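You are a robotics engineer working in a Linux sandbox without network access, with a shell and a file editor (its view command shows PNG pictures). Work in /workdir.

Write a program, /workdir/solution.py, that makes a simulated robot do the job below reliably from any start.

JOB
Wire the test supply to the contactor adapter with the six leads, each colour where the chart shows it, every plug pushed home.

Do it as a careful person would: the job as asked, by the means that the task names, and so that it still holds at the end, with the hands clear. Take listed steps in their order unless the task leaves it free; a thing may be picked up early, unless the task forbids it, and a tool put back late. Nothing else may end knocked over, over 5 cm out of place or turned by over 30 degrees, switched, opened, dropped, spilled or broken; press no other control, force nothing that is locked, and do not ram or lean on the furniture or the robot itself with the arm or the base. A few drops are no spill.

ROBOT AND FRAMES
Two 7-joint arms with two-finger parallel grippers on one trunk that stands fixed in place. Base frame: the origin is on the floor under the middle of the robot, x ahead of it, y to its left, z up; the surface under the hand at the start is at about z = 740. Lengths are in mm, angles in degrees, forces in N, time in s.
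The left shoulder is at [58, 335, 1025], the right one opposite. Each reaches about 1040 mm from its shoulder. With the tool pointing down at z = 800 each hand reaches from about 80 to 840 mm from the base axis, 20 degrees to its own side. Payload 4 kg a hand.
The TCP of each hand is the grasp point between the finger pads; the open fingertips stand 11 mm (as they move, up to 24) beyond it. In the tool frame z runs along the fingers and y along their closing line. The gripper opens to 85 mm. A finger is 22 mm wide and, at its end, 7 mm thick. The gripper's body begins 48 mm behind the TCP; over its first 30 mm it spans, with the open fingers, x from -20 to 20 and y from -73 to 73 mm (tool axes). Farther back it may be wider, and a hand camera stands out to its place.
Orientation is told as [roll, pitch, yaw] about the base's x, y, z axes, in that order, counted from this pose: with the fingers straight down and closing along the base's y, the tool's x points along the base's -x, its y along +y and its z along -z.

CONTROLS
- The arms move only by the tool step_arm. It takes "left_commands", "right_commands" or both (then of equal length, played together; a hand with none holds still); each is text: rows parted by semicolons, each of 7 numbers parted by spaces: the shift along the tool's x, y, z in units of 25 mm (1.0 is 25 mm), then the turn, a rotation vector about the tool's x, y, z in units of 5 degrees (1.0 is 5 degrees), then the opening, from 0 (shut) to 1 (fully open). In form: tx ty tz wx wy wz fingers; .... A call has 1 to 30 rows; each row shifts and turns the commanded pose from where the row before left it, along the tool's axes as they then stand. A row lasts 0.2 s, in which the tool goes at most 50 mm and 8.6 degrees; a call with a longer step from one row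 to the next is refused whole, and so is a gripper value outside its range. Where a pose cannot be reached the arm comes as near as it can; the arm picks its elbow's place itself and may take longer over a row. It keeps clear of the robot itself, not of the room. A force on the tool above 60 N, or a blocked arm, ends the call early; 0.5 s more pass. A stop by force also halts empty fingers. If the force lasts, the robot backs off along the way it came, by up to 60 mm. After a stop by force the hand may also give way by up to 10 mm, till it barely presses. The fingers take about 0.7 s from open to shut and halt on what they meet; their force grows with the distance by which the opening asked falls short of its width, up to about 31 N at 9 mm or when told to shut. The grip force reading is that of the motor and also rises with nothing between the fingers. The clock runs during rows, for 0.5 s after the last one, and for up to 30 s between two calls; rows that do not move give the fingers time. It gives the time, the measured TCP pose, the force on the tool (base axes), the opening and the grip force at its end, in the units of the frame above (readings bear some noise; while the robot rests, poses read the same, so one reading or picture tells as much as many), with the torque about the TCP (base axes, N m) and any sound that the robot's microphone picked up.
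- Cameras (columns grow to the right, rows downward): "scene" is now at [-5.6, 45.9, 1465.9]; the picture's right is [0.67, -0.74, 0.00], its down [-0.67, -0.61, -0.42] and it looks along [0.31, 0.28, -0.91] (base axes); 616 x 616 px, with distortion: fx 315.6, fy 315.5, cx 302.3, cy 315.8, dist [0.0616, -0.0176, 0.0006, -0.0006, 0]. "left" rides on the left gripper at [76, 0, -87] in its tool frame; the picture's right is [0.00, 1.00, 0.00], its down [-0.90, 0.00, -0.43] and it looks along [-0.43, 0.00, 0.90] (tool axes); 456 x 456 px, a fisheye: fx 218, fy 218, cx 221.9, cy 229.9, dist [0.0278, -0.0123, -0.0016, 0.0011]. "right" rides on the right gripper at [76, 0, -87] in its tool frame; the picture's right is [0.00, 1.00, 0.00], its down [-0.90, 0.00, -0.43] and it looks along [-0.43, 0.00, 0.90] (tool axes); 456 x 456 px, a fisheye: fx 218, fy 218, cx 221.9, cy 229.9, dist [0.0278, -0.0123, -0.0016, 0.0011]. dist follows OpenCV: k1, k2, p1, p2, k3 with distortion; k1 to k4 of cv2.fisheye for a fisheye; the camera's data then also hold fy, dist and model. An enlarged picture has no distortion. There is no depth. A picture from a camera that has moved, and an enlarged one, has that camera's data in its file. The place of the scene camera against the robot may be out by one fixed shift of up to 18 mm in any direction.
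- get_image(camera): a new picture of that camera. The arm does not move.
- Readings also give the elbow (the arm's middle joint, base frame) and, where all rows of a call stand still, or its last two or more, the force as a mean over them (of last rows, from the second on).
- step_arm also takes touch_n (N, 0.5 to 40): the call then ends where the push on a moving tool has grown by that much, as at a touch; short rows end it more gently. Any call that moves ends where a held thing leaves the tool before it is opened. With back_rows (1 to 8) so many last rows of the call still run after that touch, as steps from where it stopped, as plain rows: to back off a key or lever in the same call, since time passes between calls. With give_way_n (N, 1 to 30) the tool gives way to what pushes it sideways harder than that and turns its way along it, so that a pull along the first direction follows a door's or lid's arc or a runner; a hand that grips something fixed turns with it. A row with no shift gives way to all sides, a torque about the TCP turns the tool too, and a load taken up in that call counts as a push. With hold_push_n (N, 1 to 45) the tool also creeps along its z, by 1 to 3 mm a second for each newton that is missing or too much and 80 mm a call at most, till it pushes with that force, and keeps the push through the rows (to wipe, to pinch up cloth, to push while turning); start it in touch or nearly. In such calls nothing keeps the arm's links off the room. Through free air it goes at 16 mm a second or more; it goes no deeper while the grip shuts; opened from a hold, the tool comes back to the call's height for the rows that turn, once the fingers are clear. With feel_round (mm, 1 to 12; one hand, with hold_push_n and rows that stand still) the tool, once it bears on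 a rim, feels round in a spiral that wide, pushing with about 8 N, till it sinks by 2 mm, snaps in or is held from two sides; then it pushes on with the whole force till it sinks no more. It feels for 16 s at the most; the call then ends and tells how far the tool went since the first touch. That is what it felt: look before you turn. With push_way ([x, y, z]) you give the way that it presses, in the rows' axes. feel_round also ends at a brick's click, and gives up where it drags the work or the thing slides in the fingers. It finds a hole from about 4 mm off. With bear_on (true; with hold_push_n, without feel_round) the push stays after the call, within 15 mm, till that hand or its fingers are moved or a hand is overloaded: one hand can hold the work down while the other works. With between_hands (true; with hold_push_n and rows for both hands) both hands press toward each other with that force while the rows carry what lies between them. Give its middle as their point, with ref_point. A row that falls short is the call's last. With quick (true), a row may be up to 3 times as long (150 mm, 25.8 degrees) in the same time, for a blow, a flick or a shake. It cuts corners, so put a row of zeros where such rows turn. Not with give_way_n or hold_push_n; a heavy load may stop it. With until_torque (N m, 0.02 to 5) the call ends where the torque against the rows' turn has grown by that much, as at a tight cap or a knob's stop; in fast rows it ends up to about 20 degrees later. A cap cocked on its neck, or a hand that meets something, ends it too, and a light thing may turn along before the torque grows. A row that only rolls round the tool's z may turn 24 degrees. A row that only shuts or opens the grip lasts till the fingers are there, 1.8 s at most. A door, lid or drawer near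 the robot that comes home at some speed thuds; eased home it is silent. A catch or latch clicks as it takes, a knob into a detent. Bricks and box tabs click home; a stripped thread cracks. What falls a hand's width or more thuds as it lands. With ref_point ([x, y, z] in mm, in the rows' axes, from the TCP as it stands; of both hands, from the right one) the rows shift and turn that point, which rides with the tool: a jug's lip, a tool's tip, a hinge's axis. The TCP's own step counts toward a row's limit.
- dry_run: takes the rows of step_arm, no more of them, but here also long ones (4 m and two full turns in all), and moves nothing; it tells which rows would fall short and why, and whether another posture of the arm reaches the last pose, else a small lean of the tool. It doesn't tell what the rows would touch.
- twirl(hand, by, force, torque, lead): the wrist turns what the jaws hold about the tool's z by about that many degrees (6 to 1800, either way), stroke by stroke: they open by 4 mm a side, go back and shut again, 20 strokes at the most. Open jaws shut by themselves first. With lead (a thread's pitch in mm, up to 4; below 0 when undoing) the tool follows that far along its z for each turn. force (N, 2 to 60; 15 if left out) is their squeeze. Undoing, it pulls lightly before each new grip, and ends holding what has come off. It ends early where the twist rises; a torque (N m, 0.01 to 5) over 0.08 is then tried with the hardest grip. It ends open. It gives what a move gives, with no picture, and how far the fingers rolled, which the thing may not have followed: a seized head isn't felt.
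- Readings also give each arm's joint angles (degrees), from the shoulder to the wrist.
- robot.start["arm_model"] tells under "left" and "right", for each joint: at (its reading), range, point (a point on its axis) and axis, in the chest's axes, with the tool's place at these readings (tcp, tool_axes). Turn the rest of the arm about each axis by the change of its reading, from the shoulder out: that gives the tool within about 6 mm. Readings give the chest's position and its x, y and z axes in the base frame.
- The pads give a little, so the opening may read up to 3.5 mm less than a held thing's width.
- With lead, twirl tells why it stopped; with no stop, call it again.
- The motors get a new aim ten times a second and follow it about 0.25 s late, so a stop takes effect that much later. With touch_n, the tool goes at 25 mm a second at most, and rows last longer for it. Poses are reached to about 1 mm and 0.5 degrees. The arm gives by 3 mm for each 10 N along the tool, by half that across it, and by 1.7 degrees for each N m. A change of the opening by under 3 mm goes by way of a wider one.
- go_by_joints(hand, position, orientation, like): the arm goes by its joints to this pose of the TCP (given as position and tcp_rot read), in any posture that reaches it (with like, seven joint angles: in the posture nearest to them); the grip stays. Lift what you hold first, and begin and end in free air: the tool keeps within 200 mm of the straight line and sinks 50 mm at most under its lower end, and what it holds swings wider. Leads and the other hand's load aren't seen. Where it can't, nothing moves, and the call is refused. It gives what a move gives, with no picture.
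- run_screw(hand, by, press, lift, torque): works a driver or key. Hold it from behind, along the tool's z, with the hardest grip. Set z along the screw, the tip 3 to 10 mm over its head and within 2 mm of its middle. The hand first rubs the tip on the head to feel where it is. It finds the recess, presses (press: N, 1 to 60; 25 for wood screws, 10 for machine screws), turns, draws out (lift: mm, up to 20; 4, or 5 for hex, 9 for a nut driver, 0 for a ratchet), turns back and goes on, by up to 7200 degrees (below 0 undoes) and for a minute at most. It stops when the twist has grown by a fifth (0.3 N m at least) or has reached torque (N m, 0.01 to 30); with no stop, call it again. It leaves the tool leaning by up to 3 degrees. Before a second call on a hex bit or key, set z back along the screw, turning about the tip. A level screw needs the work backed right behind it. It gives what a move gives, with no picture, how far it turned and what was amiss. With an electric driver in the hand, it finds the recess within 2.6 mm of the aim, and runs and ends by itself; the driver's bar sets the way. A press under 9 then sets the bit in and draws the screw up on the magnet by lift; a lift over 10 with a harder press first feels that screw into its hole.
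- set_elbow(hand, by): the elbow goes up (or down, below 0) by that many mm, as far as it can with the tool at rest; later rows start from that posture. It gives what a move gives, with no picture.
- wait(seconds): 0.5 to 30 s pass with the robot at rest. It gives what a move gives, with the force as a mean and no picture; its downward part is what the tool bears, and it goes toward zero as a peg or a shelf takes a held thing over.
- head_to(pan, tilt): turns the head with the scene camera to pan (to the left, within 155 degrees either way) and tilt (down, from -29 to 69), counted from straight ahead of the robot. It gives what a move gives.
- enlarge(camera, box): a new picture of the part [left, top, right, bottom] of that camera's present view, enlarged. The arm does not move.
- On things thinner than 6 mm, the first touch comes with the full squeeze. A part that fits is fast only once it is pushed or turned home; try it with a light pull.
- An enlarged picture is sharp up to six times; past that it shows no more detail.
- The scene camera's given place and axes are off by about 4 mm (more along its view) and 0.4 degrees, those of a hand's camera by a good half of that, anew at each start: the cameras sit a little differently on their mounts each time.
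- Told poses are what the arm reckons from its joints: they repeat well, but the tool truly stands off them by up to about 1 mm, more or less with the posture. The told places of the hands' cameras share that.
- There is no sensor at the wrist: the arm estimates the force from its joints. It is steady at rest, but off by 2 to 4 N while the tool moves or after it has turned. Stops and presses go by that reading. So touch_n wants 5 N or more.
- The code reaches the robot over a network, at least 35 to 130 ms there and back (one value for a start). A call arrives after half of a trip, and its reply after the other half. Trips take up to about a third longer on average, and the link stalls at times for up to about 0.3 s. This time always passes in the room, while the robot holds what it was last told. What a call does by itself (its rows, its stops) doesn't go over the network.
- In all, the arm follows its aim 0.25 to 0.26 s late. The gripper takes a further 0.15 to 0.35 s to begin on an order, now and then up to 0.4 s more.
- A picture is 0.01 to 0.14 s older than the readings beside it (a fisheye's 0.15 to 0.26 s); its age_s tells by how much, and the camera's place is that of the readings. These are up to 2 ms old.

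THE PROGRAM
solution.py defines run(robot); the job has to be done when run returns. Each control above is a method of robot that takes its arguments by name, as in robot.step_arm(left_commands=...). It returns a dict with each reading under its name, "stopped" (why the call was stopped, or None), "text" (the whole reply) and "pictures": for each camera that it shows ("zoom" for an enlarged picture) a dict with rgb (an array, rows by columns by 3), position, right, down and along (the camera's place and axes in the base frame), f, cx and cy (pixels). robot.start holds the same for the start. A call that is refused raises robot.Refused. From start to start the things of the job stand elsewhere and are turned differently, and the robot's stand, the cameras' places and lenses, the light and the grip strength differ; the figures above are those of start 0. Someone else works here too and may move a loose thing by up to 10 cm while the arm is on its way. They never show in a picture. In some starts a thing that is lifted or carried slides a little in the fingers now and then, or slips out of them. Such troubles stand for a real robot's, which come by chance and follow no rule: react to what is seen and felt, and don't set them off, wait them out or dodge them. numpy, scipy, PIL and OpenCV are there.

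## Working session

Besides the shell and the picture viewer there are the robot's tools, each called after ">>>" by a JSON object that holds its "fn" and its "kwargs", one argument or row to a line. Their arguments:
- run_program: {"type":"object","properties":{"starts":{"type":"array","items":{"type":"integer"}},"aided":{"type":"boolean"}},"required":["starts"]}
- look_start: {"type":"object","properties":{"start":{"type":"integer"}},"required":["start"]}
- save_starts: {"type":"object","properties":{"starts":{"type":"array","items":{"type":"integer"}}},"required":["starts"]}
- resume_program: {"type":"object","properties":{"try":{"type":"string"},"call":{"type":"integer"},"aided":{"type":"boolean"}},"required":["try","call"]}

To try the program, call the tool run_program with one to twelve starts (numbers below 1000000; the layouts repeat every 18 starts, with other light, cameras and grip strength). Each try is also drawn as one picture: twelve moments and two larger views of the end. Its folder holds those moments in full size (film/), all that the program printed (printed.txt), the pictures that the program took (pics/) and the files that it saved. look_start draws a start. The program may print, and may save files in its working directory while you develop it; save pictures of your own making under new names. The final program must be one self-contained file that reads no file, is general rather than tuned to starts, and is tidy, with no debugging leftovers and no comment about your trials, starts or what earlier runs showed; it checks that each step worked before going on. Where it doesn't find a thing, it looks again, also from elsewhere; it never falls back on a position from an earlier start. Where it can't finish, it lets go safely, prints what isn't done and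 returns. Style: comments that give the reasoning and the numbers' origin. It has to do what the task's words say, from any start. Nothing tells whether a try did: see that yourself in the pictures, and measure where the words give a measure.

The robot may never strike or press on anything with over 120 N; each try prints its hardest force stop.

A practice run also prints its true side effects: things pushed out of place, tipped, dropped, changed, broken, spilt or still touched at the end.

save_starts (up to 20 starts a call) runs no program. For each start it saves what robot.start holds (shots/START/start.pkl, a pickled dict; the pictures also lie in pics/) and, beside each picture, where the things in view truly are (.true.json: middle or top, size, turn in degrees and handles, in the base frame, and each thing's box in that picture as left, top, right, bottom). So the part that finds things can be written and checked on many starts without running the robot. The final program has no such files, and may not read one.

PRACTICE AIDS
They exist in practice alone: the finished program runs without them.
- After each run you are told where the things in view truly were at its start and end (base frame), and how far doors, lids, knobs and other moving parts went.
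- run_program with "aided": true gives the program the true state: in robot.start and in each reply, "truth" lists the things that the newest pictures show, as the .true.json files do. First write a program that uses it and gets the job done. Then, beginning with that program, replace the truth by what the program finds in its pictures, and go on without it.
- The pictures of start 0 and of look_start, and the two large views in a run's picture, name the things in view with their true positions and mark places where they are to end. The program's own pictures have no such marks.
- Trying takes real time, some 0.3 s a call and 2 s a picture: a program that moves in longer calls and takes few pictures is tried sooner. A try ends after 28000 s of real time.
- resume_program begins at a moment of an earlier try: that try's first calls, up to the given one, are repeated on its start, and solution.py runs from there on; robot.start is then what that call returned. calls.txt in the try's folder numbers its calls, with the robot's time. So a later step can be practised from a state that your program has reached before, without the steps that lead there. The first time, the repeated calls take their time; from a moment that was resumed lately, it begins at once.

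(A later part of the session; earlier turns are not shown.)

```bash
cd /workdir && ls -la . src dev runs | head -100 && cat src/p0_head.py src/p1_arm.py
```

```text
.:
total 68
drwxr-xr-x  9 agent agent  4096 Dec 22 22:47 .
drwxr-xr-x 22 root  root   4096 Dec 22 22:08 ..
drwxr-xr-x  2 agent agent  4096 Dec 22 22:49 dev
drwxr-xr-x  2 agent agent  4096 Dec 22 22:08 pics
drwxr-xr-x 16 agent agent  4096 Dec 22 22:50 runs
drwxr-xr-x 20 agent agent  4096 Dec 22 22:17 shots
-rw-r--r--  1 agent agent 31107 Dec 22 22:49 solution.py
drwxr-xr-x  2 agent agent  4096 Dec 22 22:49 src
drwxr-xr-x  3 agent agent  4096 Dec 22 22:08 start0
drwxr-xr-x  2 agent agent  4096 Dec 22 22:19 tmp

dev:
total 100
drwxr-xr-x 2 agent agent 4096 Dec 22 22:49 .
drwxr-xr-x 9 agent agent 4096 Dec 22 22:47 ..
-rw-r--r-- 1 agent agent 2272 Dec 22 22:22 a1.py
-rw-r--r-- 1 agent agent 1037 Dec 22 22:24 a2.py
-rw-r--r-- 1 agent agent 1798 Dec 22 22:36 a3.py
-rw-r--r-- 1 agent agent 1529 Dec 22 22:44 a4.py
-rw-r--r-- 1 agent agent 1144 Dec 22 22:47 a5.py
-rw-r--r-- 1 agent agent  646 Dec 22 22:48 a6.py
-rw-r--r-- 1 agent agent 1165 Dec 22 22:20 e1.py
-rw-r--r-- 1 agent agent 1081 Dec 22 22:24 e2.py
-rw-r--r-- 1 agent agent  972 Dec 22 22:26 e3.py
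-rw-r--r-- 1 agent agent  797 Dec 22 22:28 e4.py
-rw-r--r-- 1 agent agent  817 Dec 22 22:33 e5.py
-rw-r--r-- 1 agent agent 2062 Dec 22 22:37 e6.py
-rw-r--r-- 1 agent agent 3628 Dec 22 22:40 e7.py
-rw-r--r-- 1 agent agent 1020 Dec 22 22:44 e8.py
-rw-r--r-- 1 agent agent  858 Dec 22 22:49 e9.py
-rw-r--r-- 1 agent agent  292 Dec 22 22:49 env.py
-rw-r--r-- 1 agent agent 1658 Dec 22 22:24 kin0.py
-rw-r--r-- 1 agent agent 5224 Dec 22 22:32 lib0.py
-rw-r--r-- 1 agent agent 2342 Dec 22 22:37 lib1.py
-rw-r--r-- 1 agent agent 1791 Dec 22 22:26 model0.py
-rw-r--r-- 1 agent agent 1097 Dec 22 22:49 mont.py
-rw-r--r-- 1 agent agent 2178 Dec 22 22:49 spy.py

runs:
total 64
drwxr-xr-x 16 agent agent 4096 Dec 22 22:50 .
drwxr-xr-x  9 agent agent 4096 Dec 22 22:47 ..
drwxr-xr-x  4 agent agent 4096 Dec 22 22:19 002_start14
drwxr-xr-x  4 agent agent 4096 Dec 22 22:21 003_start14
drwxr-xr-x  4 agent agent 4096 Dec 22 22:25 004_start14
drwxr-xr-x  4 agent agent 4096 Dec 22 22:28 005_start14
drwxr-xr-x  4 agent agent 4096 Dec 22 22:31 006_start14
drwxr-xr-x  4 agent agent 4096 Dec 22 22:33 007_start14
drwxr-xr-x  4 agent agent 4096 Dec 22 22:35 008_start14
drwxr-xr-x  4 agent agent 4096 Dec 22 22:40 009_start14
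drwxr-xr-x  4 agent agent 4096 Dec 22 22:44 010_start14
drwxr-xr-x  4 agent agent 4096 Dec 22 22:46 011_start14
drwxr-xr-x  4 agent agent 4096 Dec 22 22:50 012_start0
drwxr-xr-x  4 agent agent 4096 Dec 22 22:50 012_start12
drwxr-xr-x  4 agent agent 4096 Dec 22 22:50 012_start13
drwxr-xr-x  4 agent agent 4096 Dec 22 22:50 012_start17

src:
total 48
drwxr-xr-x 2 agent agent 4096 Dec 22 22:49 .
drwxr-xr-x 9 agent agent 4096 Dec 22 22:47 ..
-rw-r--r-- 1 agent agent 1590 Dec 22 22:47 p0_head.py
-rw-r--r-- 1 agent agent 9409 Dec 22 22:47 p1_arm.py
-rw-r--r-- 1 agent agent 9183 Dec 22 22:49 p2_body.py
-rw-r--r-- 1 agent agent 3657 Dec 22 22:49 p3_view.py
-rw-r--r-- 1 agent agent 4232 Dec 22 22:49 p4_box.py
"""Wire the test supply to the contactor adapter with six banana leads.

The plugs lie flat and the sockets face up, so each lead is handled like this:
one hand lifts it by a plug until the other plug hangs pin down, the second hand
takes that plug out of the air, the hands swap heights and the first hand takes
its own plug anew in the same way.  Both plugs are then upright and in hand, and
each is steered into its socket with that hand's camera and pushed home.

Lengths are in mm, angles in degrees and forces in N unless a name says otherwise.
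"""
import itertools

import cv2
import numpy as np
from scipy import ndimage, optimize
from scipy.spatial.transform import Rotation

HANDS = ("left", "right")
OTHER = {"left": "right", "right": "left"}
UP = np.array([0.0, 0.0, 1.0])
TABLE_Z = 740.0


class Trouble(Exception):
    """A step did not work; the message says which."""


def unit(v):
    v = np.asarray(v, float)
    return v / np.linalg.norm(v, axis=-1, keepdims=True)


def level(heading):
    """The level unit vector with this heading."""
    a = np.radians(heading)
    return np.stack([np.cos(a), np.sin(a), np.zeros_like(a)], -1)


def heading_of(v):
    return np.degrees(np.arctan2(v[1], v[0]))


def wrapped(angle):
    return (angle + 180.0) % 360.0 - 180.0


def turn(axis, radians):
    """Rotation matrices about one axis, for one angle or an array of them."""
    x, y, z = axis
    k = np.array([[0, -z, y], [z, 0, -x], [-y, x, 0]], float)
    a = np.asarray(radians, float)[..., None, None]
    return np.eye(3) + np.sin(a) * k + (1 - np.cos(a)) * (k @ k)


# --------------------------------------------------------------------------- hand and arm

# A hand's pose is [x, y, z, heading, tilt]: the place of GRIP, the way that the side
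# without the camera faces, and how far the fingers lean that way from straight down.
# The closing line is always level.
FINGERS_DOWN = np.diag([-1.0, 1.0, -1.0])
GRIP = np.array([0.0, 0.0, 14.0])   # tool frame: 10 mm short of the nearly shut fingertips
PAD_END, PAD_HALF = 24.0, 11.0      # fingertip beyond the TCP, and half a finger's width
FULL_OPEN = 85.0


def pose(place, heading, tilt):
    return np.array([*place, heading, tilt], float)


def shifted(hand_pose, by):
    return hand_pose + np.array([*by, 0.0, 0.0])


def tool_axes(hand_pose):
    heading, tilt = np.radians(hand_pose[..., 3]), np.radians(hand_pose[..., 4])
    return turn(UP, heading) @ turn((0, 1, 0), -tilt) @ FINGERS_DOWN


def tcp_of(hand_pose):
    return hand_pose[..., :3] - tool_axes(hand_pose) @ GRIP


def _hand_balls():
    """Balls (x, y, z, radius; tool frame) that fill the hand at 22 mm opening, from its outline."""
    balls = []
    for side in (-1, 1):
        for x in (-7, 7):
            balls += [(x, side * 14, z, 4) for z in (20, 12)]                      # fingertip
            balls += [(x * 0.6, side * 17, z, 7) for z in (6, -6)]                 # finger
            balls += [(x, side * y, z, 7)                                          # outer link
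                      for y, z in zip(np.linspace(37, 59, 6), np.linspace(-20, -64, 6))]
            balls += [(x * 1.6, side * 19, z, 9) for z in (-20, -36, -52)]         # inner link
        balls += [(0, side * 45, -75, 20), (0, side * 20, -70, 22),                # palm
                  (55, side * 25, -145, 24), (-47, side * 8, -96, 16)]             # wrist bulge, back box
    balls += [(80, 0, -100, 21), (52, 0, -115, 12), (-47, 0, -114, 18)]            # camera, its stalk
    balls += [(0, 0, z, 42) for z in range(-120, -300, -35)]
    return np.array(balls, float)


HAND_BALLS = _hand_balls()


def hand_balls(tcp, axes):
    """The hand's balls in the base frame, for one tool pose or an array of them."""
    centres = tcp[..., None, :] + HAND_BALLS[:, :3] @ np.swapaxes(axes, -1, -2)
    return np.concatenate([centres, np.broadcast_to(HAND_BALLS[:, 3:], (*centres.shape[:-1], 1))], -1)


def gap_between(a, b):
    """The smallest gap between two sets of balls."""
    apart = np.linalg.norm(a[..., :, None, :3] - b[..., None, :, :3], axis=-1)
    return (apart - a[..., :, None, 3] - b[..., None, :, 3]).min((-1, -2))


def rod(a, b, radius, count):
    """Balls along a link."""
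    centres = a[..., None, :] + (b - a)[..., None, :] * np.linspace(0, 1, count)[:, None]
    return np.concatenate([centres, np.full((*centres.shape[:-1], 1), float(radius))], -1)


class Arm:
    """Kinematics of one arm (joint angles in radians), to foresee joint limits and clearances."""

    def __init__(self, model, chest):
        self.at = np.radians(model["at"])
        self.low, self.high = np.radians(model["range"]).T
        self.points = np.array(model["point"]) + chest
        self.axes = unit(model["axis"])
        self.tcp = np.array(model["tcp"]) + chest
        self.tool = Rotation.from_matrix(np.array(model["tool_axes"]).T).as_matrix()
        # With all joints at zero the arm stands straight up and its axes alternate z, y, z, ...
        tcp, tool, points, axes = (v[0] for v in self.forward(np.zeros((1, 7))))
        self.sense = np.sign(axes[np.arange(7), [2, 1, 2, 1, 2, 1, 2]])
        self.shoulder, self.tool_at_zero = points[1], tool
        self.upper, self.fore, self.hand = np.diff([points[1, 2], points[3, 2], points[5, 2], tcp[2]])
        # The mast with the head stands midway between the shoulders.
        self.mast = np.vstack([rod(chest - 290 * UP, chest + 400 * UP, 40, 18), [*(chest + 470 * UP), 90]])

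    def forward(self, q):
        """TCP, tool axes, and each joint's point and axis, for rows of joint angles."""
        spin = np.broadcast_to(np.eye(3), (len(q), 3, 3))
        shift = np.zeros((len(q), 3))
        points, axes = [], []
        for j in range(7):
            points.append(spin @ self.points[j] + shift)
            axes.append(spin @ self.axes[j])
            spin = spin @ turn(self.axes[j], q[:, j] - self.at[j])
            shift = points[-1] - spin @ self.points[j]
        return spin @ self.tcp + shift, spin @ self.tool, np.stack(points, 1), np.stack(axes, 1)

    def follow(self, q, hand_pose, rounds=3):
        """Bring postures to a nearby pose with the least joint motion, as the robot does in rows.

        Gives the new postures and how far (about mm) each falls short.
        """
        place, axes_wanted = tcp_of(hand_pose), tool_axes(hand_pose)
        for done in range(rounds + 1):
            tcp, tool, points, axes = self.forward(q)
            error = np.hstack([(place - tcp) / self.hand,
                               Rotation.from_matrix(axes_wanted @ tool.transpose(0, 2, 1)).as_rotvec()])
            if done == rounds:
                return q, np.linalg.norm(error, axis=1) * self.hand
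            jac = np.concatenate([np.cross(axes, tcp[:, None] - points) / self.hand, axes], 2)
            step = jac @ np.linalg.solve(jac.transpose(0, 2, 1) @ jac + 1e-3 * np.eye(6), error[..., None])
            q = np.clip(q + step[..., 0], self.low, self.high)

    def postures(self, hand_pose):
        """Postures within the joint limits for a pose: the elbow swung to either side, the
        shoulder and wrist either way round.  Small link offsets are left out (a few degrees)."""
        tool = tool_axes(hand_pose)
        reach = tcp_of(hand_pose) - self.hand * tool[:, 2] - self.shoulder
        far = np.linalg.norm(reach)
        bend = (far ** 2 - self.upper ** 2 - self.fore ** 2) / (2 * self.upper * self.fore)
        if abs(bend) >= 1:
            return np.zeros((0, 7))
        along = reach / far
        aside = unit(np.cross(UP, along))
        swing = np.radians(np.arange(-60, 61, 10.0))[:, None]
        foot = (far ** 2 + self.upper ** 2 - self.fore ** 2) / (2 * far)
        elbow = foot * along + np.sqrt(self.upper ** 2 - foot ** 2) * (
            np.cos(swing) * np.cross(along, aside) + np.sin(swing) * aside)
        a = np.zeros((len(elbow), 7))
        a[:, 0], a[:, 1] = np.arctan2(elbow[:, 1], elbow[:, 0]), np.arccos(elbow[:, 2] / self.upper)
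        frame = turn(UP, a[:, 0]) @ turn((0, 1, 0), a[:, 1])
        fore = np.einsum("nij,ni->nj", frame, reach - elbow)
        a[:, 2], a[:, 3] = np.arctan2(fore[:, 1], fore[:, 0]), np.arccos(bend)
        frame = frame @ turn(UP, a[:, 2]) @ turn((0, 1, 0), a[:, 3])
        m = frame.transpose(0, 2, 1) @ tool @ self.tool_at_zero.T
        a[:, 4], a[:, 5] = np.arctan2(m[:, 1, 2], m[:, 0, 2]), np.arccos(np.clip(m[:, 2, 2], -1, 1))
        a[:, 6] = np.arctan2(m[:, 2, 1], -m[:, 2, 0])
        for first in (0, 4):
            flipped = a.copy()
            flipped[:, first:first + 3] = a[:, first:first + 3] * [1, -1, 1] + [np.pi, 0, np.pi]
            a = np.vstack([a, flipped])
        q = np.radians(wrapped(np.degrees(a * self.sense)))
        return q[((q > self.low) & (q < self.high)).all(1)]

    def balls(self, q):
        """Balls that fill the whole arm; its links are about 92 mm thick."""
        tcp, tool, points, _ = self.forward(q)
        return np.concatenate([rod(points[:, 1] - 280 * UP, points[:, 1], 52, 6),
                               rod(points[:, 1], points[:, 3], 58, 9),
                               rod(points[:, 3], points[:, 5], 52, 8), hand_balls(tcp, tool)], 1)

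    def strain(self, q):
        """How awkward postures are: under 1 is easy, over STRAIN_LIMIT the arm may fall short."""
        _, _, points, _ = self.forward(q)
        degrees = np.degrees(q)
        spare = np.degrees(np.minimum(q - self.low, self.high - q))
        links = np.concatenate([rod(points[:, 1], points[:, 3], 58, 6),
                                rod(points[:, 3], points[:, 5], 52, 6)], 1)

        def near(value, wanted):
            return np.maximum(0, 1 - value / wanted) ** 2

        along = unit(points[:, 5] - points[:, 1])
        elbow = points[:, 3] - points[:, 1]
        elbow_aside = np.sum(unit(elbow - along * np.sum(elbow * along, 1)[:, None])
                             * unit(np.cross(UP, along)), 1)
        return (12 * near(spare, np.array([25, 20, 25, 14, 25, 16, 25])).sum(1)
                + 12 * near(degrees[:, 3], 45)                       # elbow stretched
                + 1.5 * near(np.abs(degrees[:, 5]), 22)              # wrist straight
                + 1.5 * near(np.abs(degrees[:, 1]), 18)              # upper arm upright
                + 12 * near(gap_between(links, self.mast), 70)
                + 0.8 * elbow_aside ** 2)

    def track(self, q, path):
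        """Follow a path of poses from each posture; gives the postures on the way and the worst strain."""
        trail, worst = [], np.zeros(len(q))
        for hand_pose in path:
            before = q
            q, short = self.follow(q, hand_pose)
            whip = np.degrees(np.abs(q - before).max(1))     # a joint races near a singular posture
            worst = np.maximum(worst, self.strain(q) + 4 * short + (np.maximum(0, whip - 12) / 6) ** 2)
            trail.append(q)
        return np.array(trail), worst


STRAIN_LIMIT = 8.0
```

```bash
cd /workdir && cat src/p2_body.py src/p3_view.py src/p4_box.py
```

```text
# --------------------------------------------------------------------------- moving and looking

def path_through(poses):
    """Straight moves through poses, in steps of at most 30 mm and 6 degrees."""
    path = [poses[0]]
    for goal in poses[1:]:
        change = change_between(path[-1], goal)
        count = int(np.ceil(max(np.linalg.norm(change[:3]) / 30, np.linalg.norm(change[3:]) / 6, 1)))
        path += list(path[-1] + change * np.linspace(0, 1, count + 1)[1:, None])


def change_between(a, b):
    change = b - a
    change[3] = wrapped(change[3])
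    return change


class Body:
    """The robot: keeps its last readings and the pose that each hand was told to take."""

    def __init__(self, robot):
        self.robot, self.reading = robot, robot.start
        chest = np.array(robot.start["chest position"])
        self.arms = {hand: Arm(robot.start["arm_model"][hand], chest) for hand in HANDS}
        self.aim = {hand: self.pose(hand) for hand in HANDS}
        self.opening = {hand: min(FULL_OPEN, self.width(hand)) for hand in HANDS}
        self.room_gap = lambda balls: (balls[..., 2] - balls[..., 3] - TABLE_Z).min(-1)
        self.lenses, self.mounts = {}, {}
        for camera in ("scene", *HANDS):
            picture = robot.start["pictures"].get(camera) or robot.get_image(camera=camera)["pictures"][camera]
            self.lenses[camera] = View(picture)
        for hand in HANDS:
            tcp, axes = self.tool(hand)
            self.mounts[hand] = ((self.lenses[hand].place - tcp) @ axes, axes.T @ self.lenses[hand].axes)

    # Readings

    def tool(self, hand):
        spin = Rotation.from_euler("xyz", self.reading[hand + "_tcp_rot"], degrees=True)
        return np.array(self.reading[hand + "_position"]), spin.as_matrix() @ FINGERS_DOWN

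    def pose(self, hand):
        tcp, axes = self.tool(hand)
        heading = heading_of(axes[:, 1]) - 90
        return pose(tcp + axes @ GRIP, heading, np.degrees(np.arctan2(axes[:, 2] @ level(heading), -axes[2, 2])))

    def joints(self, hand):
        return np.radians([self.reading[hand + "_joint angles"]])

    def force(self, hand):
        return np.array(self.reading[hand + "_force"])

    def width(self, hand):
        return self.reading[hand + "_gripper_width"]

    # Moves

    def play(self, rows, **options):
        """Send rows of [shift in mm, turn in degrees] with each hand's present opening."""
        commands = {hand + "_commands": ";".join(
            " ".join(f"{v:.5f}" for v in (*row[:3] / 25, *row[3:] / 5, self.opening[hand] / FULL_OPEN))
            for row in rows[hand]) for hand in rows}
        self.reading = self.robot.step_arm(**commands, **options)

    def set_fingers(self, hand, opening):
        self.opening[hand] = opening
        self.play({hand: np.zeros((1, 6))})

    def pause(self, seconds):
        self.reading = self.robot.wait(seconds=seconds)

    def glide(self, goals, seconds=0.2, ease=0.0, rest=0, **options):
        """Move one or both hands straight to their goals; tells whether nothing stopped the move.

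        With ease = 1 the speed rises and falls as one smooth wave, which hardly sets a hanging
        plug swinging once the move lasts two of its periods.
        """
        changes = {hand: change_between(self.aim[hand], goal) for hand, goal in goals.items()}
        least = max(max(np.linalg.norm(c[:3]) / 46, np.linalg.norm(c[3:]) / 8.3) for c in changes.values())
        count = int(max(1, np.ceil(least * (1 + ease)), round(seconds / 0.2)))
        if count + rest > 30:                                        # too long for one call
            halfway = {hand: self.aim[hand] + change / 2 for hand, change in changes.items()}
            return (self.glide(halfway, seconds / 2, ease, **options)
                    and self.glide(goals, seconds / 2, ease, rest, **options))
        share = np.linspace(0, 1, count + 1)
        share -= ease * np.sin(2 * np.pi * share) / (2 * np.pi)
        rows = {}
        for hand, change in changes.items():
            way = self.aim[hand] + change * share[:, None]
            axes = tool_axes(way)
            shifts = np.einsum("nij,ni->nj", axes[:-1], np.diff(tcp_of(way), axis=0))
            turns = Rotation.from_matrix(axes[:-1].transpose(0, 2, 1) @ axes[1:]).as_rotvec(degrees=True)
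            rows[hand] = np.vstack([np.hstack([shifts, turns]), np.zeros((rest, 6))])
        self.play(rows, **options)
        stopped = self.reading["stopped"]
        for hand, change in changes.items():
            now = self.pose(hand)
            if stopped:      # the told pose then lies on the line, as far along as the tool got
                change = change * ((now - self.aim[hand])[:3] @ change[:3]) / (change[:3] @ change[:3] + 1e-9)
            self.aim[hand] = self.aim[hand] + change
            # The arm gives by up to 0.3 mm for each newton; beyond that it has fallen short,
            # and the robot then counts its next rows from where it is.
            miss = change_between(now, self.aim[hand])
            give = 0.3 * np.linalg.norm(self.force(hand))
            if np.linalg.norm(miss[:3]) > 4 + give or np.linalg.norm(miss[3:]) > 2 + give / 3:
                self.aim[hand] = now
                raise Trouble(f"the {hand} arm fell short of its goal")
        return not stopped

    def choose_posture(self, hand, goal, then, later, stray):
        """The best posture for a goal and its cost: easy for the moves that follow, and reached
        by joints without coming near anything or straying far from the straight line."""
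        arm, now = self.arms[hand], self.joints(hand)
        q = arm.postures(goal)
        q = np.vstack([arm.track(now, path_through([self.aim[hand], goal]))[0][-1], q[arm.strain(q) < STRAIN_LIMIT]])
        q, _ = arm.follow(q, goal, 6)
        trail, cost = arm.track(q, path_through([goal, *then]))
        tiebreak = np.abs(q - now).max(1)
        if len(later):
            tiebreak += 0.4 * np.minimum(arm.track(trail[-1], path_through([[goal, *then][-1], *later]))[1], 12)
        other = self.arms[OTHER[hand]].balls(self.joints(OTHER[hand]))[0]
        share = np.linspace(0, 1, 16)[:, None]
        line = tcp_of(self.aim[hand]) + (tcp_of(goal) - tcp_of(self.aim[hand])) * share
        for i in np.flatnonzero(cost < STRAIN_LIMIT):
            way = now + (q[i] - now) * share
            balls = arm.balls(way)
            for gaps, wanted in ((gap_between(balls, np.vstack([other, arm.mast])), 40), (self.room_gap(balls), 30)):
                cost[i] += max(0, min(wanted, gaps[0], max(gaps[-1], 15)) - gaps.min()) / 2
            cost[i] += max(0, np.linalg.norm(arm.forward(way)[0] - line, axis=1).max() - stray) / 5
        best = np.argmin(cost + tiebreak + 100 * (cost >= STRAIN_LIMIT))
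        return q[best], cost[best]

    def reach(self, hand, goal, then=(), later=(), stray=150.0):
        """Go by joints to a pose, in a posture that suits the straight moves `then` and, if it can, `later`."""
        q, cost = self.choose_posture(hand, goal, then, later, stray)
        if cost >= STRAIN_LIMIT:
            raise Trouble(f"the {hand} arm has no free way to its goal")
        if np.allclose(goal, self.aim[hand]) and np.abs(q - self.joints(hand)).max() < np.radians(8):
            return
        orientation = Rotation.from_matrix(tool_axes(goal) @ FINGERS_DOWN).as_euler("xyz", degrees=True)
        try:
            self.reading = self.robot.go_by_joints(hand=hand, position=tcp_of(goal).tolist(),
                                                   orientation=orientation.tolist(), like=np.degrees(q).tolist())
        except self.robot.Refused as refusal:
            raise Trouble(f"the {hand} arm refused a move: {refusal}") from None
        self.aim[hand] = self.pose(hand)
        if np.linalg.norm(self.aim[hand][:3] - goal[:3]) > 4:
            raise Trouble(f"the {hand} arm stopped on its way")
        self.aim[hand] = goal

    # Pictures

    def lens(self, camera):
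        """The camera's whole view where it now stands (its picture is an old one)."""
        lens = self.lenses[camera]
        if camera in HANDS:
            (tcp, axes), (place, spin) = self.tool(camera), self.mounts[camera]
            lens.place, lens.axes = tcp + axes @ place, axes @ spin
        return lens

    def snap(self, camera):
        self.lenses[camera] = View(self.robot.get_image(camera=camera)["pictures"][camera])
        return self.lenses[camera]

    def zoom(self, camera, point, reach):
        """An enlarged picture of what lies within `reach` of a point."""
        lens = self.lens(camera)
        ray = unit(point - lens.place)
        side = unit(np.cross(lens.axes[:, 1], ray))
        rim = lens.pixels(point + reach * np.array([side, -side, np.cross(ray, side), -np.cross(ray, side)]))
        size = lens.rgb.shape[0]
        half = min(np.ptp(rim, axis=0).max() / 2, 0.35 * size)
        middle = np.clip((rim.min(0) + rim.max(0)) / 2, half, size - half)
        box = np.round([*(middle - half), *(middle + half)]).astype(int).tolist()
        return View(self.robot.enlarge(camera=camera, box=box)["pictures"]["zoom"])


# --------------------------------------------------------------------------- pictures

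class View:
    """A picture with its camera: maps between pixels and the base frame."""

    def __init__(self, picture):
        self.rgb = picture["rgb"]
        self.place = np.array(picture["position"], float)
        self.axes = np.column_stack([picture["right"], picture["down"], picture["along"]])
        self.focal = np.array([picture["f"], picture.get("fy", picture["f"])])
        self.centre = np.array([picture["cx"], picture["cy"]])
        self.lens, self.dist = picture.get("model"), picture.get("dist")

    def pixels(self, points):
        c = (np.asarray(points, float) - self.place) @ self.axes
        x, y, z = c[..., 0], c[..., 1], c[..., 2]
        k = self.dist
        if self.lens == "fisheye":
            r = np.hypot(x, y) + 1e-9
            t = np.arctan2(r, z)
            scale = t * (1 + k[0] * t ** 2 + k[1] * t ** 4 + k[2] * t ** 6 + k[3] * t ** 8) / r
            x, y = x * scale, y * scale
        else:
            x, y = x / np.maximum(z, 1e-3), y / np.maximum(z, 1e-3)
            if k is not None:
                r2 = np.minimum(x * x + y * y, 4.0)      # the polynomial folds back beyond the corners
                scale = 1 + k[0] * r2 + k[1] * r2 ** 2 + k[4] * r2 ** 3
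                x, y = (x * scale + 2 * k[2] * x * y + k[3] * (r2 + 2 * x * x),
                        y * scale + k[2] * (r2 + 2 * y * y) + 2 * k[3] * x * y)
        return np.stack([x, y], -1) * self.focal + self.centre

    def shows(self, points, margin=2):
        uv = self.pixels(points)
        return ((uv > margin) & (uv < np.array(self.rgb.shape[1::-1]) - 1 - margin)).all(-1)

    def sample(self, points, image=None):
        """The colour (or that of another image of the same size) at points of the base frame."""
        image = self.rgb.astype(np.float32) if image is None else image
        uv = self.pixels(points).astype(np.float32)
        flat = uv.reshape(-1, 2)
        padded = np.zeros((-(-len(flat) // 1024) * 1024, 2), np.float32)     # remap wants a modest 2-D map
        padded[:len(flat)] = flat
        found = cv2.remap(image, padded.reshape(-1, 1024, 2), None, cv2.INTER_LINEAR,
                          borderMode=cv2.BORDER_REPLICATE)
        return found.reshape(len(padded), -1)[:len(flat)].reshape(*uv.shape[:-1], *image.shape[2:])

    def log_colours(self, blur=0.8):
        """Logarithms of the colours: their differences do not depend on light or colour cast."""
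        return np.log(cv2.GaussianBlur(self.rgb.astype(np.float32), (0, 0), blur) + 12)

    def scale_at(self, point):
        """Pixels per mm."""
        return self.focal[0] / ((point - self.place) @ self.axes[:, 2])


def level_grid(centre, reach, step):
    """Points of a level square about a centre, as an array of rows and columns."""
    offsets = np.arange(-reach, reach + step / 2, step)
    x, y = np.meshgrid(offsets, offsets)
    return np.stack([x, y, np.zeros_like(x)], -1) + centre


def peaks(score, apart, count):
    """(row, column) of the highest spots of a map that lie some cells apart."""
    score, found = score.astype(float), []
    for _ in range(count):
        r, c = np.unravel_index(score.argmax(), score.shape)
        found.append((r, c))
        score[max(0, r - apart):r + apart + 1, max(0, c - apart):c + apart + 1] = -np.inf
    return found


def moved(image, by):
    """The image sampled at each pixel plus an offset (columns, rows)."""
    return cv2.warpAffine(image, np.float32([[1, 0, -by[0]], [0, 1, -by[1]]]), image.shape[1::-1],
                          borderMode=cv2.BORDER_REPLICATE)


# --------------------------------------------------------------------------- boxes and chart

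# Both boxes are 220 x 100 x 45 with two rows of three sockets, each in a black ring.
SOCKET_Z = TABLE_Z + 45.0
RING_INNER, RING_OUTER = 5.0, 8.5
# (toward the chart, to the left) from the middle of a box's sockets, in the chart's reading order
SOCKET_GRID = np.array([(back, left) for back in (25.0, -25.0) for left in (42.0, 0.0, -42.0)])


class Panel:
    """One box's field of sockets; its heading points from the front of the bench to the chart."""

    def __init__(self, middle, heading):
        self.middle, self.heading = np.array([middle[0], middle[1], SOCKET_Z]), heading
        self.axes = np.array([level(heading), level(heading + 90), UP])
        self.sockets = self.middle + SOCKET_GRID @ self.axes[:2]

    def point(self, back, left, up=0.0):
        return self.middle + np.array([back, left, up]) @ self.axes

    def local(self, points):
        return (points - self.middle) @ self.axes.T


def match_panels(response, grid, count, spare=0):
    """The best places for the socket pattern in a map of how socket-like each spot is.

    A place scores as its worst socket, after leaving out `spare` that may be hidden.
    """
    step = grid[0, 1, 0] - grid[0, 0, 0]
    headings = np.arange(-90, 90, 3.0)
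    best, best_heading = np.full(response.shape, -np.inf), np.zeros(response.shape)
    for heading in headings:
        spots = np.sort([moved(response, s[:2] / step) for s in Panel((0, 0), heading).sockets], 0)
        score = 0.7 * spots[spare] + 0.3 * spots.mean(0)
        best_heading[score > best] = heading
        best = np.maximum(best, score)
    return [(best[r, c], Panel(grid[r, c], best_heading[r, c])) for r, c in peaks(best, int(75 / step), count)]


def spot_panels(view):
    """Likely places of a panel in a wide picture, where a socket is only a dark dot."""
    grid = level_grid([600, 0, SOCKET_Z], 720, 3.0)[:, 90:-60]
    light = view.sample(grid, view.log_colours(0.3)).mean(2)
    dot = cv2.GaussianBlur(light, (0, 0), 1.0)
    around = [moved(dot, 6 * level(a)[:2]) for a in np.arange(0, 360, 45.0)]
    response = np.where(view.shows(grid), np.sort(around, 0)[2] - dot, 0)
    return [panel for _, panel in match_panels(np.tanh(response / 0.3).astype(np.float32), grid, 6)]


def ring_likeness(view, grid):
    """How well the socket's ring pattern fits at each spot of a level grid (a correlation, up to 1)."""
    step = grid[0, 1, 0] - grid[0, 0, 0]
    half = int(round(11 / step))
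    r = np.linalg.norm(level_grid(np.zeros(3), half * step, step), axis=2)

    def inside(radius):
        return np.clip((radius - r) / (1.5 * step) + 0.5, 0, 1)

    pattern = 1 - inside(RING_OUTER) + 0.8 * (inside(RING_INNER) - inside(2.3))
    light = view.sample(grid).mean(2)
    light = cv2.copyMakeBorder(light, half, half, half, half, cv2.BORDER_REPLICATE)
    fit = cv2.matchTemplate(light, pattern.astype(np.float32), cv2.TM_CCOEFF_NORMED)
    return np.where(view.shows(grid), fit, 0).astype(np.float32)


def find_panels(view, near):
    """The supply's and the adapter's panel in an enlarged picture, or None."""
    grid = level_grid(near, 260, 1.0)
    likeness = ring_likeness(view, grid)
    found = match_panels(cv2.dilate(likeness, np.ones((3, 3))), grid, 2)
    if min(score for score, _ in found) < 0.45:
        return None
    a, b = (panel for _, panel in found)
    if not 130 < np.linalg.norm(a.middle - b.middle) < 260:
        return None
    panels = []
    for panel in (a, b):
        # The robot stands in front of the bench, so "toward the chart" is away from it.
        panel = Panel(panel.middle, wrapped(panel.heading + 180 * (level(panel.heading) @ panel.middle < 0)))
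        rings = []
        for socket in panel.sockets:
            patch = level_grid(socket, 15, 0.5)
            rings.append(patch[tuple(peaks(ring_likeness(view, patch), 9, 1)[0])])
        offsets = panel.local(np.array(rings))[:, :2]
        twist = np.angle(np.sum((offsets @ [1, 1j]) * (SOCKET_GRID @ [1, -1j])), deg=True)
        panels.append(Panel(np.mean(rings, 0), panel.heading + twist))
    return sorted(panels, key=lambda panel: -panel.middle @ panels[0].axes[1])
```

```bash
cd /workdir && cat dev/env.py dev/spy.py dev/mont.py dev/e9.py; cat dev/e6.py
```

```text
import pickle,time,glob,json,sys
for f in sorted(glob.glob('src/p*.py')): exec(compile(open(f).read(),f,'exec'))
sys.path.insert(0,'dev')
from mont import mont,log
np.set_printoptions(precision=1,suppress=True,linewidth=220)
def shot(s): return pickle.load(open(f'shots/{s}/start.pkl','rb'))
import pickle,time,sys
class Spy:
    """development only: logs calls and pictures"""
    def __init__(s,robot,verbose=True):
        s.r=robot; s.start=robot.start; s.Refused=robot.Refused; s.log=[]; s.t0=time.time(); s.last=robot.start; s.truth=robot.start.get('truth'); s.f=open('trace.txt','w'); s.n=0; s.verbose=verbose
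    def __getattr__(s,name):
        def call(**kw):
            fr=sys._getframe(1); tags=[]
            while fr and len(tags)<2:
                if fr.f_code.co_name not in('play','glide','zoom','snap','<genexpr>','<listcomp>','call'): tags.append(fr.f_code.co_name)
                fr=fr.f_back
            s.n+=1
            r=getattr(s.r,name)(**kw); s.truth=r.get('truth',s.truth)
            line=f"#{s.n} [{time.time()-s.t0:.0f}|{r.get('time',s.last['time'])}] {name[:5]} {'<'.join(tags)}"
            if 'left_position' in r:
                s.last=r
                for h in('left','right'):
                    if h+'_commands' in kw or kw.get('hand')==h:
                        line+=f" | {h[0]} {r[h+'_position']} {np.round(r[h+'_tcp_rot'][1:]).astype(int).tolist()} F{r[h+'_force']} w{r[h+'_gripper_width']} q{np.round(r[h+'_joint angles']).astype(int).tolist()}".replace(', ',',')
                known=('time','left_','right_','chest','head','left joints allow','right joints allow')
                line+=''.join(' !! '+l[:160] for l in r['text'].split('\n') if not l.startswith(known))
            for c,p in r.get('pictures',{}).items():
                p=dict(p); p.update(tag=tags[0],cam=kw.get('camera'),truth=r.get('truth'),state={k:v for k,v in s.last.items() if k not in('pictures','text','truth','arm_model')}); line+=f' pic{len(s.log)}'
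                p['png']=cv2.imencode('.png',p.pop('rgb'))[1]; s.log.append(p)
            s.say(line,s.verbose); return r
        return call
    def say(s,line,show=True):
        print(line,file=s.f,flush=True)
        if show: print(line)
    def plugs(s,name): return [t for t in s.truth or [] if t['name']==name+' plug']
    def tr(s,name): s.say('     '+str([(t['centre'],t.get('tilt')) for t in s.plugs(name)]),s.verbose)
    def save(s): pickle.dump(s.log,open('log.pkl','wb'))
import sys,pickle,cv2,numpy as np,glob
def mont(ims,cols=4,size=456,out='tmp/a.png',labels=None):
    t=[]
    for k,i in enumerate(ims):
        f=size/max(i.shape[:2]); i=cv2.resize(i,None,fx=f,fy=f,interpolation=cv2.INTER_AREA)
        o=np.zeros((size,size,3),np.uint8); o[:i.shape[0],:i.shape[1]]=i[:size,:size]
        cv2.putText(o,str(labels[k]) if labels else str(k),(4,16),0,0.55,(0,255,255),2); t.append(o)
    while len(t)%cols: t.append(np.zeros_like(t[0]))
    cv2.imwrite(out,np.vstack([np.hstack(t[i:i+cols]) for i in range(0,len(t),cols)]))
class Pic(dict):
    def __missing__(s,k):
        if k!='rgb': raise KeyError(k)
        return cv2.imdecode(s['png'],1)
def log(n): return [Pic(p) for p in pickle.load(open(glob.glob('runs/%03d_*/log.pkl'%n)[0],'rb'))]
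if __name__=='__main__':
    L=log(int(sys.argv[1]))
    idx=eval(sys.argv[2]) if len(sys.argv)>2 and sys.argv[2] else range(len(L))
    mont([L[i]['rgb'][...,::-1].copy() for i in idx],int(sys.argv[3]) if len(sys.argv)>3 else 4,int(sys.argv[4]) if len(sys.argv)>4 else 456,labels=[f"{i} {L[i]['tag']}" for i in idx])
def run(robot):
    s=Spy(robot,False)
    try:
        b=Body(s)
        g=spot_panels(b.lenses['scene'])[0]
        P=find_panels(b.zoom('scene',g.middle,260),g.middle)
        O=Panel((P[0].middle+P[1].middle)/2,(P[0].heading+P[1].heading)/2)
        print([(np.round(p.middle[:2]).tolist(),round(p.heading,1)) for p in P])
        az=heading_of(O.middle); goals={}
        for h,sg in(('left',1),('right',-1)):
            C=[pose(r*level(az+sg*a)+1090*UP,hd,0) for r in(480,560,640,720) for a in (45,55) for hd in(-40,0,40)]
            c=[b.arms[h].track(b.joints(h),path_through([b.aim[h],p]))[1][0]+abs(p[3])/200 for p in C]
            goals[h]=C[np.argmin(c)]
        b.glide(goals)
        b.snap('scene')
        b.zoom('scene',O.point(160,0,100),250)
        for v in(230,-10,-250): b.zoom('scene',O.point(-190,v,-40),165)
    finally: s.save()
HEAD={'left':-55,'right':15}
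def other(h): return 'left' if h=='right' else 'right'
def settle(b,name,n=4):
    P=[]
    for i in range(n):
        b.last=b.r.step_arm(left_commands=b.txt([[0]*6+[b.grip['left']]]))
        t=min(b.plugs(name),key=lambda t:t['centre'][2]); P.append(t['centre']+[t['tilt']])
    print('   swing',P); return np.mean(P,0)[:3]
def both(b,name,h,S):
    o=other(h)
    b.last=b.r.get_image(camera='scene')|{k:v for k,v in b.last.items() if k!='truth'}
    A,B=sorted(b.plugs(name),key=lambda t:t['centre'][1]*(1 if h=='right' else -1))
    yaw=A['yaw']+90; pa=np.array(A['centre'])-2*hdir(yaw); pa[2]=755.3
    tipB=np.array(B['centre'])+29*hdir(B['yaw']+90)
    b.grip[h]=30/85; b.grip[o]=60/85
    b.go(**{h:P5(pa+[0,0,150],yaw-180,0),o:P5(S-hdir(HEAD[o]+(-30 if o=='left' else 75))*220+[60,0,60],HEAD[o]+(-20 if o=='left' else -30),25)})
    b.go(**{h:P5(pa,yaw-180,0)},smooth=True); b.fingers(h,0)
    top=tipB-85*hdir(HEAD[h]); top[2]=1030
    b.go(**{h:P5(pa+[0,0,100],yaw-180,0)},quiet=True)
    b.go(**{h:P5(top,HEAD[h],30)}); tr(b.last,name)
    for z in (1050,1070,1090,1110):
        top[2]=z; b.go(**{h:P5(top,HEAD[h],30)},secs=.8,quiet=True); tr(b.last,name)
    top=S-85*hdir(HEAD[h])+[0,0,310]
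    b.go(**{h:P5(top,HEAD[h],30),o:P5(S-hdir(HEAD[o])*40+[0,0,40],HEAD[o],45)},secs=3.2,smooth=True)
    P=settle(b,name); b.look(o,P,70,'hang')
    b.go(**{o:P5(P+[0,0,7],HEAD[o],45)},secs=1,smooth=True); b.fingers(o,0); tr(b.look(o,P,35,'caught'),name)
    b.go(**{o:P5(S+[0,0,120]-80*hdir(HEAD[o]+(30 if o=='right' else -30)),HEAD[o],30),h:P5(S+[0,0,140]-110*hdir(HEAD[h]+(30 if h=='right' else -30)),HEAD[h],40)})
    b.go(**{o:P5(S+[0,0,295]-75*hdir(HEAD[o]),HEAD[o],15),h:P5(S-hdir(HEAD[h])*10,HEAD[h],45)})
    tr(b.pic('scene'),name)
    b.fingers(h,30)
    P=settle(b,name); b.look(h,P,50,'hang2')
    b.go(**{h:P5(P+[0,0,7],HEAD[h],45)},secs=.6); b.fingers(h,0); tr(b.look(h,P,35,'caught'),name)
def run(robot):
    b=Bot2(robot)
    try:
        both(b,'brown','left',np.array([420,0,830.]))
    finally: b.save()
```

```bash
cd /workdir && cat > dev/mont.py <<'EOF'
import sys,pickle,cv2,numpy as np,glob
def mont(ims,cols=4,size=456,out='tmp/a.png',labels=None):
    t=[]
    for k,i in enumerate(ims):
        f=size/max(i.shape[:2]); i=cv2.resize(i,None,fx=f,fy=f,interpolation=cv2.INTER_AREA)
        o=np.zeros((size,size,3),np.uint8); o[:min(size,i.shape[0]),:min(size,i.shape[1])]=i[:size,:size]
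        cv2.putText(o,str(labels[k]) if labels else str(k),(4,16),0,0.5,(0,255,255),1,cv2.LINE_AA); t.append(o)
    while len(t)%cols: t.append(np.zeros_like(t[0]))
    cv2.imwrite(out,np.vstack([np.hstack(t[i:i+cols]) for i in range(0,len(t),cols)]))
class Pic(dict):
    def __missing__(s,k):
        if k!='rgb': raise KeyError(k)
        return cv2.imdecode(s['png'],1)
def log(n,start='*'): return [Pic(p) for p in pickle.load(open(sorted(glob.glob('runs/%03d_start%s/log.pkl'%(n,start)))[0],'rb'))]
if __name__=='__main__':
    a=sys.argv[1].split('_')
    L=log(int(a[0]),*a[1:])
    idx=eval(sys.argv[2]) if len(sys.argv)>2 and sys.argv[2] else range(len(L))
    if isinstance(idx,str): idx=[i for i,p in enumerate(L) if idx in p['tag']]
    mont([L[i]['rgb'][...,::-1].copy() for i in idx],int(sys.argv[3]) if len(sys.argv)>3 else 4,int(sys.argv[4]) if len(sys.argv)>4 else 456,labels=[f"{i} {L[i]['tag']} {L[i].get('cam','')}" for i in idx])
EOF
python3 dev/mont.py 12_12 "" 3 560; cat dev/lib1.py
```

```text
G=np.array([0,0,10.])
def hdir(a): return np.array([np.cos(np.radians(a)),np.sin(np.radians(a)),0])
def axes(ps): return rot(UP,ps[3])@rot([0,1,0],-ps[4])@R0
def tcp(ps): return ps[:3]-axes(ps)@G
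def P5(p,h,t): return np.array([*p,h,t],float)
class Bot2(Bot):
    def __init__(s,robot):
        super().__init__(robot); s.ps={}
        for h in ('left','right'):
            p,R=s.pose(h); psi=np.degrees(np.arctan2(-R[0,1],R[1,1])); q=s.last[h+'_joint angles']; sg=1 if h=='left' else -1
            est=-sg*(q[0]+q[2]+q[4]+q[6])-180
            psi+=360*round((est-psi)/360)
            s.ps[h]=P5(p+R@G,psi,np.degrees(np.arctan2(R[:,2]@hdir(psi),-R[2,2])))
        print(s.ps)
    def go(s,secs=0,smooth=False,hold=0,quiet=False,**kw):
        tg={h:np.array(kw.pop(h),float) for h in('left','right') if h in kw}
        need=max(max(np.linalg.norm(t[:3]-s.ps[h][:3])/46,np.linalg.norm(t[3:]-s.ps[h][3:])/8.3) for h,t in tg.items())
        n=int(max(1,np.ceil(need*(2 if smooth else 1)),round(secs/.2)))
        f=np.arange(n+1)/n
        if smooth: f=f-np.sin(2*np.pi*f)/(2*np.pi)
        rows={}
        for h,t in tg.items():
            W=[s.ps[h]+(t-s.ps[h])*k for k in f]
            rows[h]=[[*(axes(a).T@(tcp(b)-tcp(a))/25),*(Rot.from_matrix(axes(a).T@axes(b)).as_rotvec(degrees=True)/5),s.grip[h]] for a,b in zip(W,W[1:])]+[[0]*6+[s.grip[h]]]*hold
        for i in range(0,n+hold,30):
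            r=s.r.step_arm(**{h+'_commands':s.txt(rows[h][i:i+30]) for h in rows},**kw); s.last=r
            if r['stopped']: break
        for h,t in tg.items():
            p,R=s.pose(h); e=p+R@G-t[:3]; ea=np.degrees(Rot.from_matrix(R.T@axes(t)).magnitude())
            if not quiet or np.linalg.norm(e)>2.5: print(f"[{time.time()-s.t0:.0f}|{r['time']}] {h[0]} {np.round(t).astype(int).tolist()} e{np.round(e,1).tolist()} {ea:.1f} F{r[h+'_force']} w{r[h+'_gripper_width']} q{np.round(r[h+'_joint angles']).astype(int).tolist()} {(r['stopped'] or '')[:90]}")
            if r['stopped']:
                d=t-s.ps[h]; t=s.ps[h]+d*((p+R@G-s.ps[h][:3])@d[:3])/(d[:3]@d[:3]+1e-9)
            s.ps[h]=t
        return r
    def fingers(s,h,mm,n=1):
        s.grip[h]=mm/85
        s.last=s.r.step_arm(**{h+'_commands':s.txt([[0]*6+[mm/85]]*n)}); return s.last
    def plugs(s,name): return [t for t in s.last['truth'] if t['name']==name+' plug']
```

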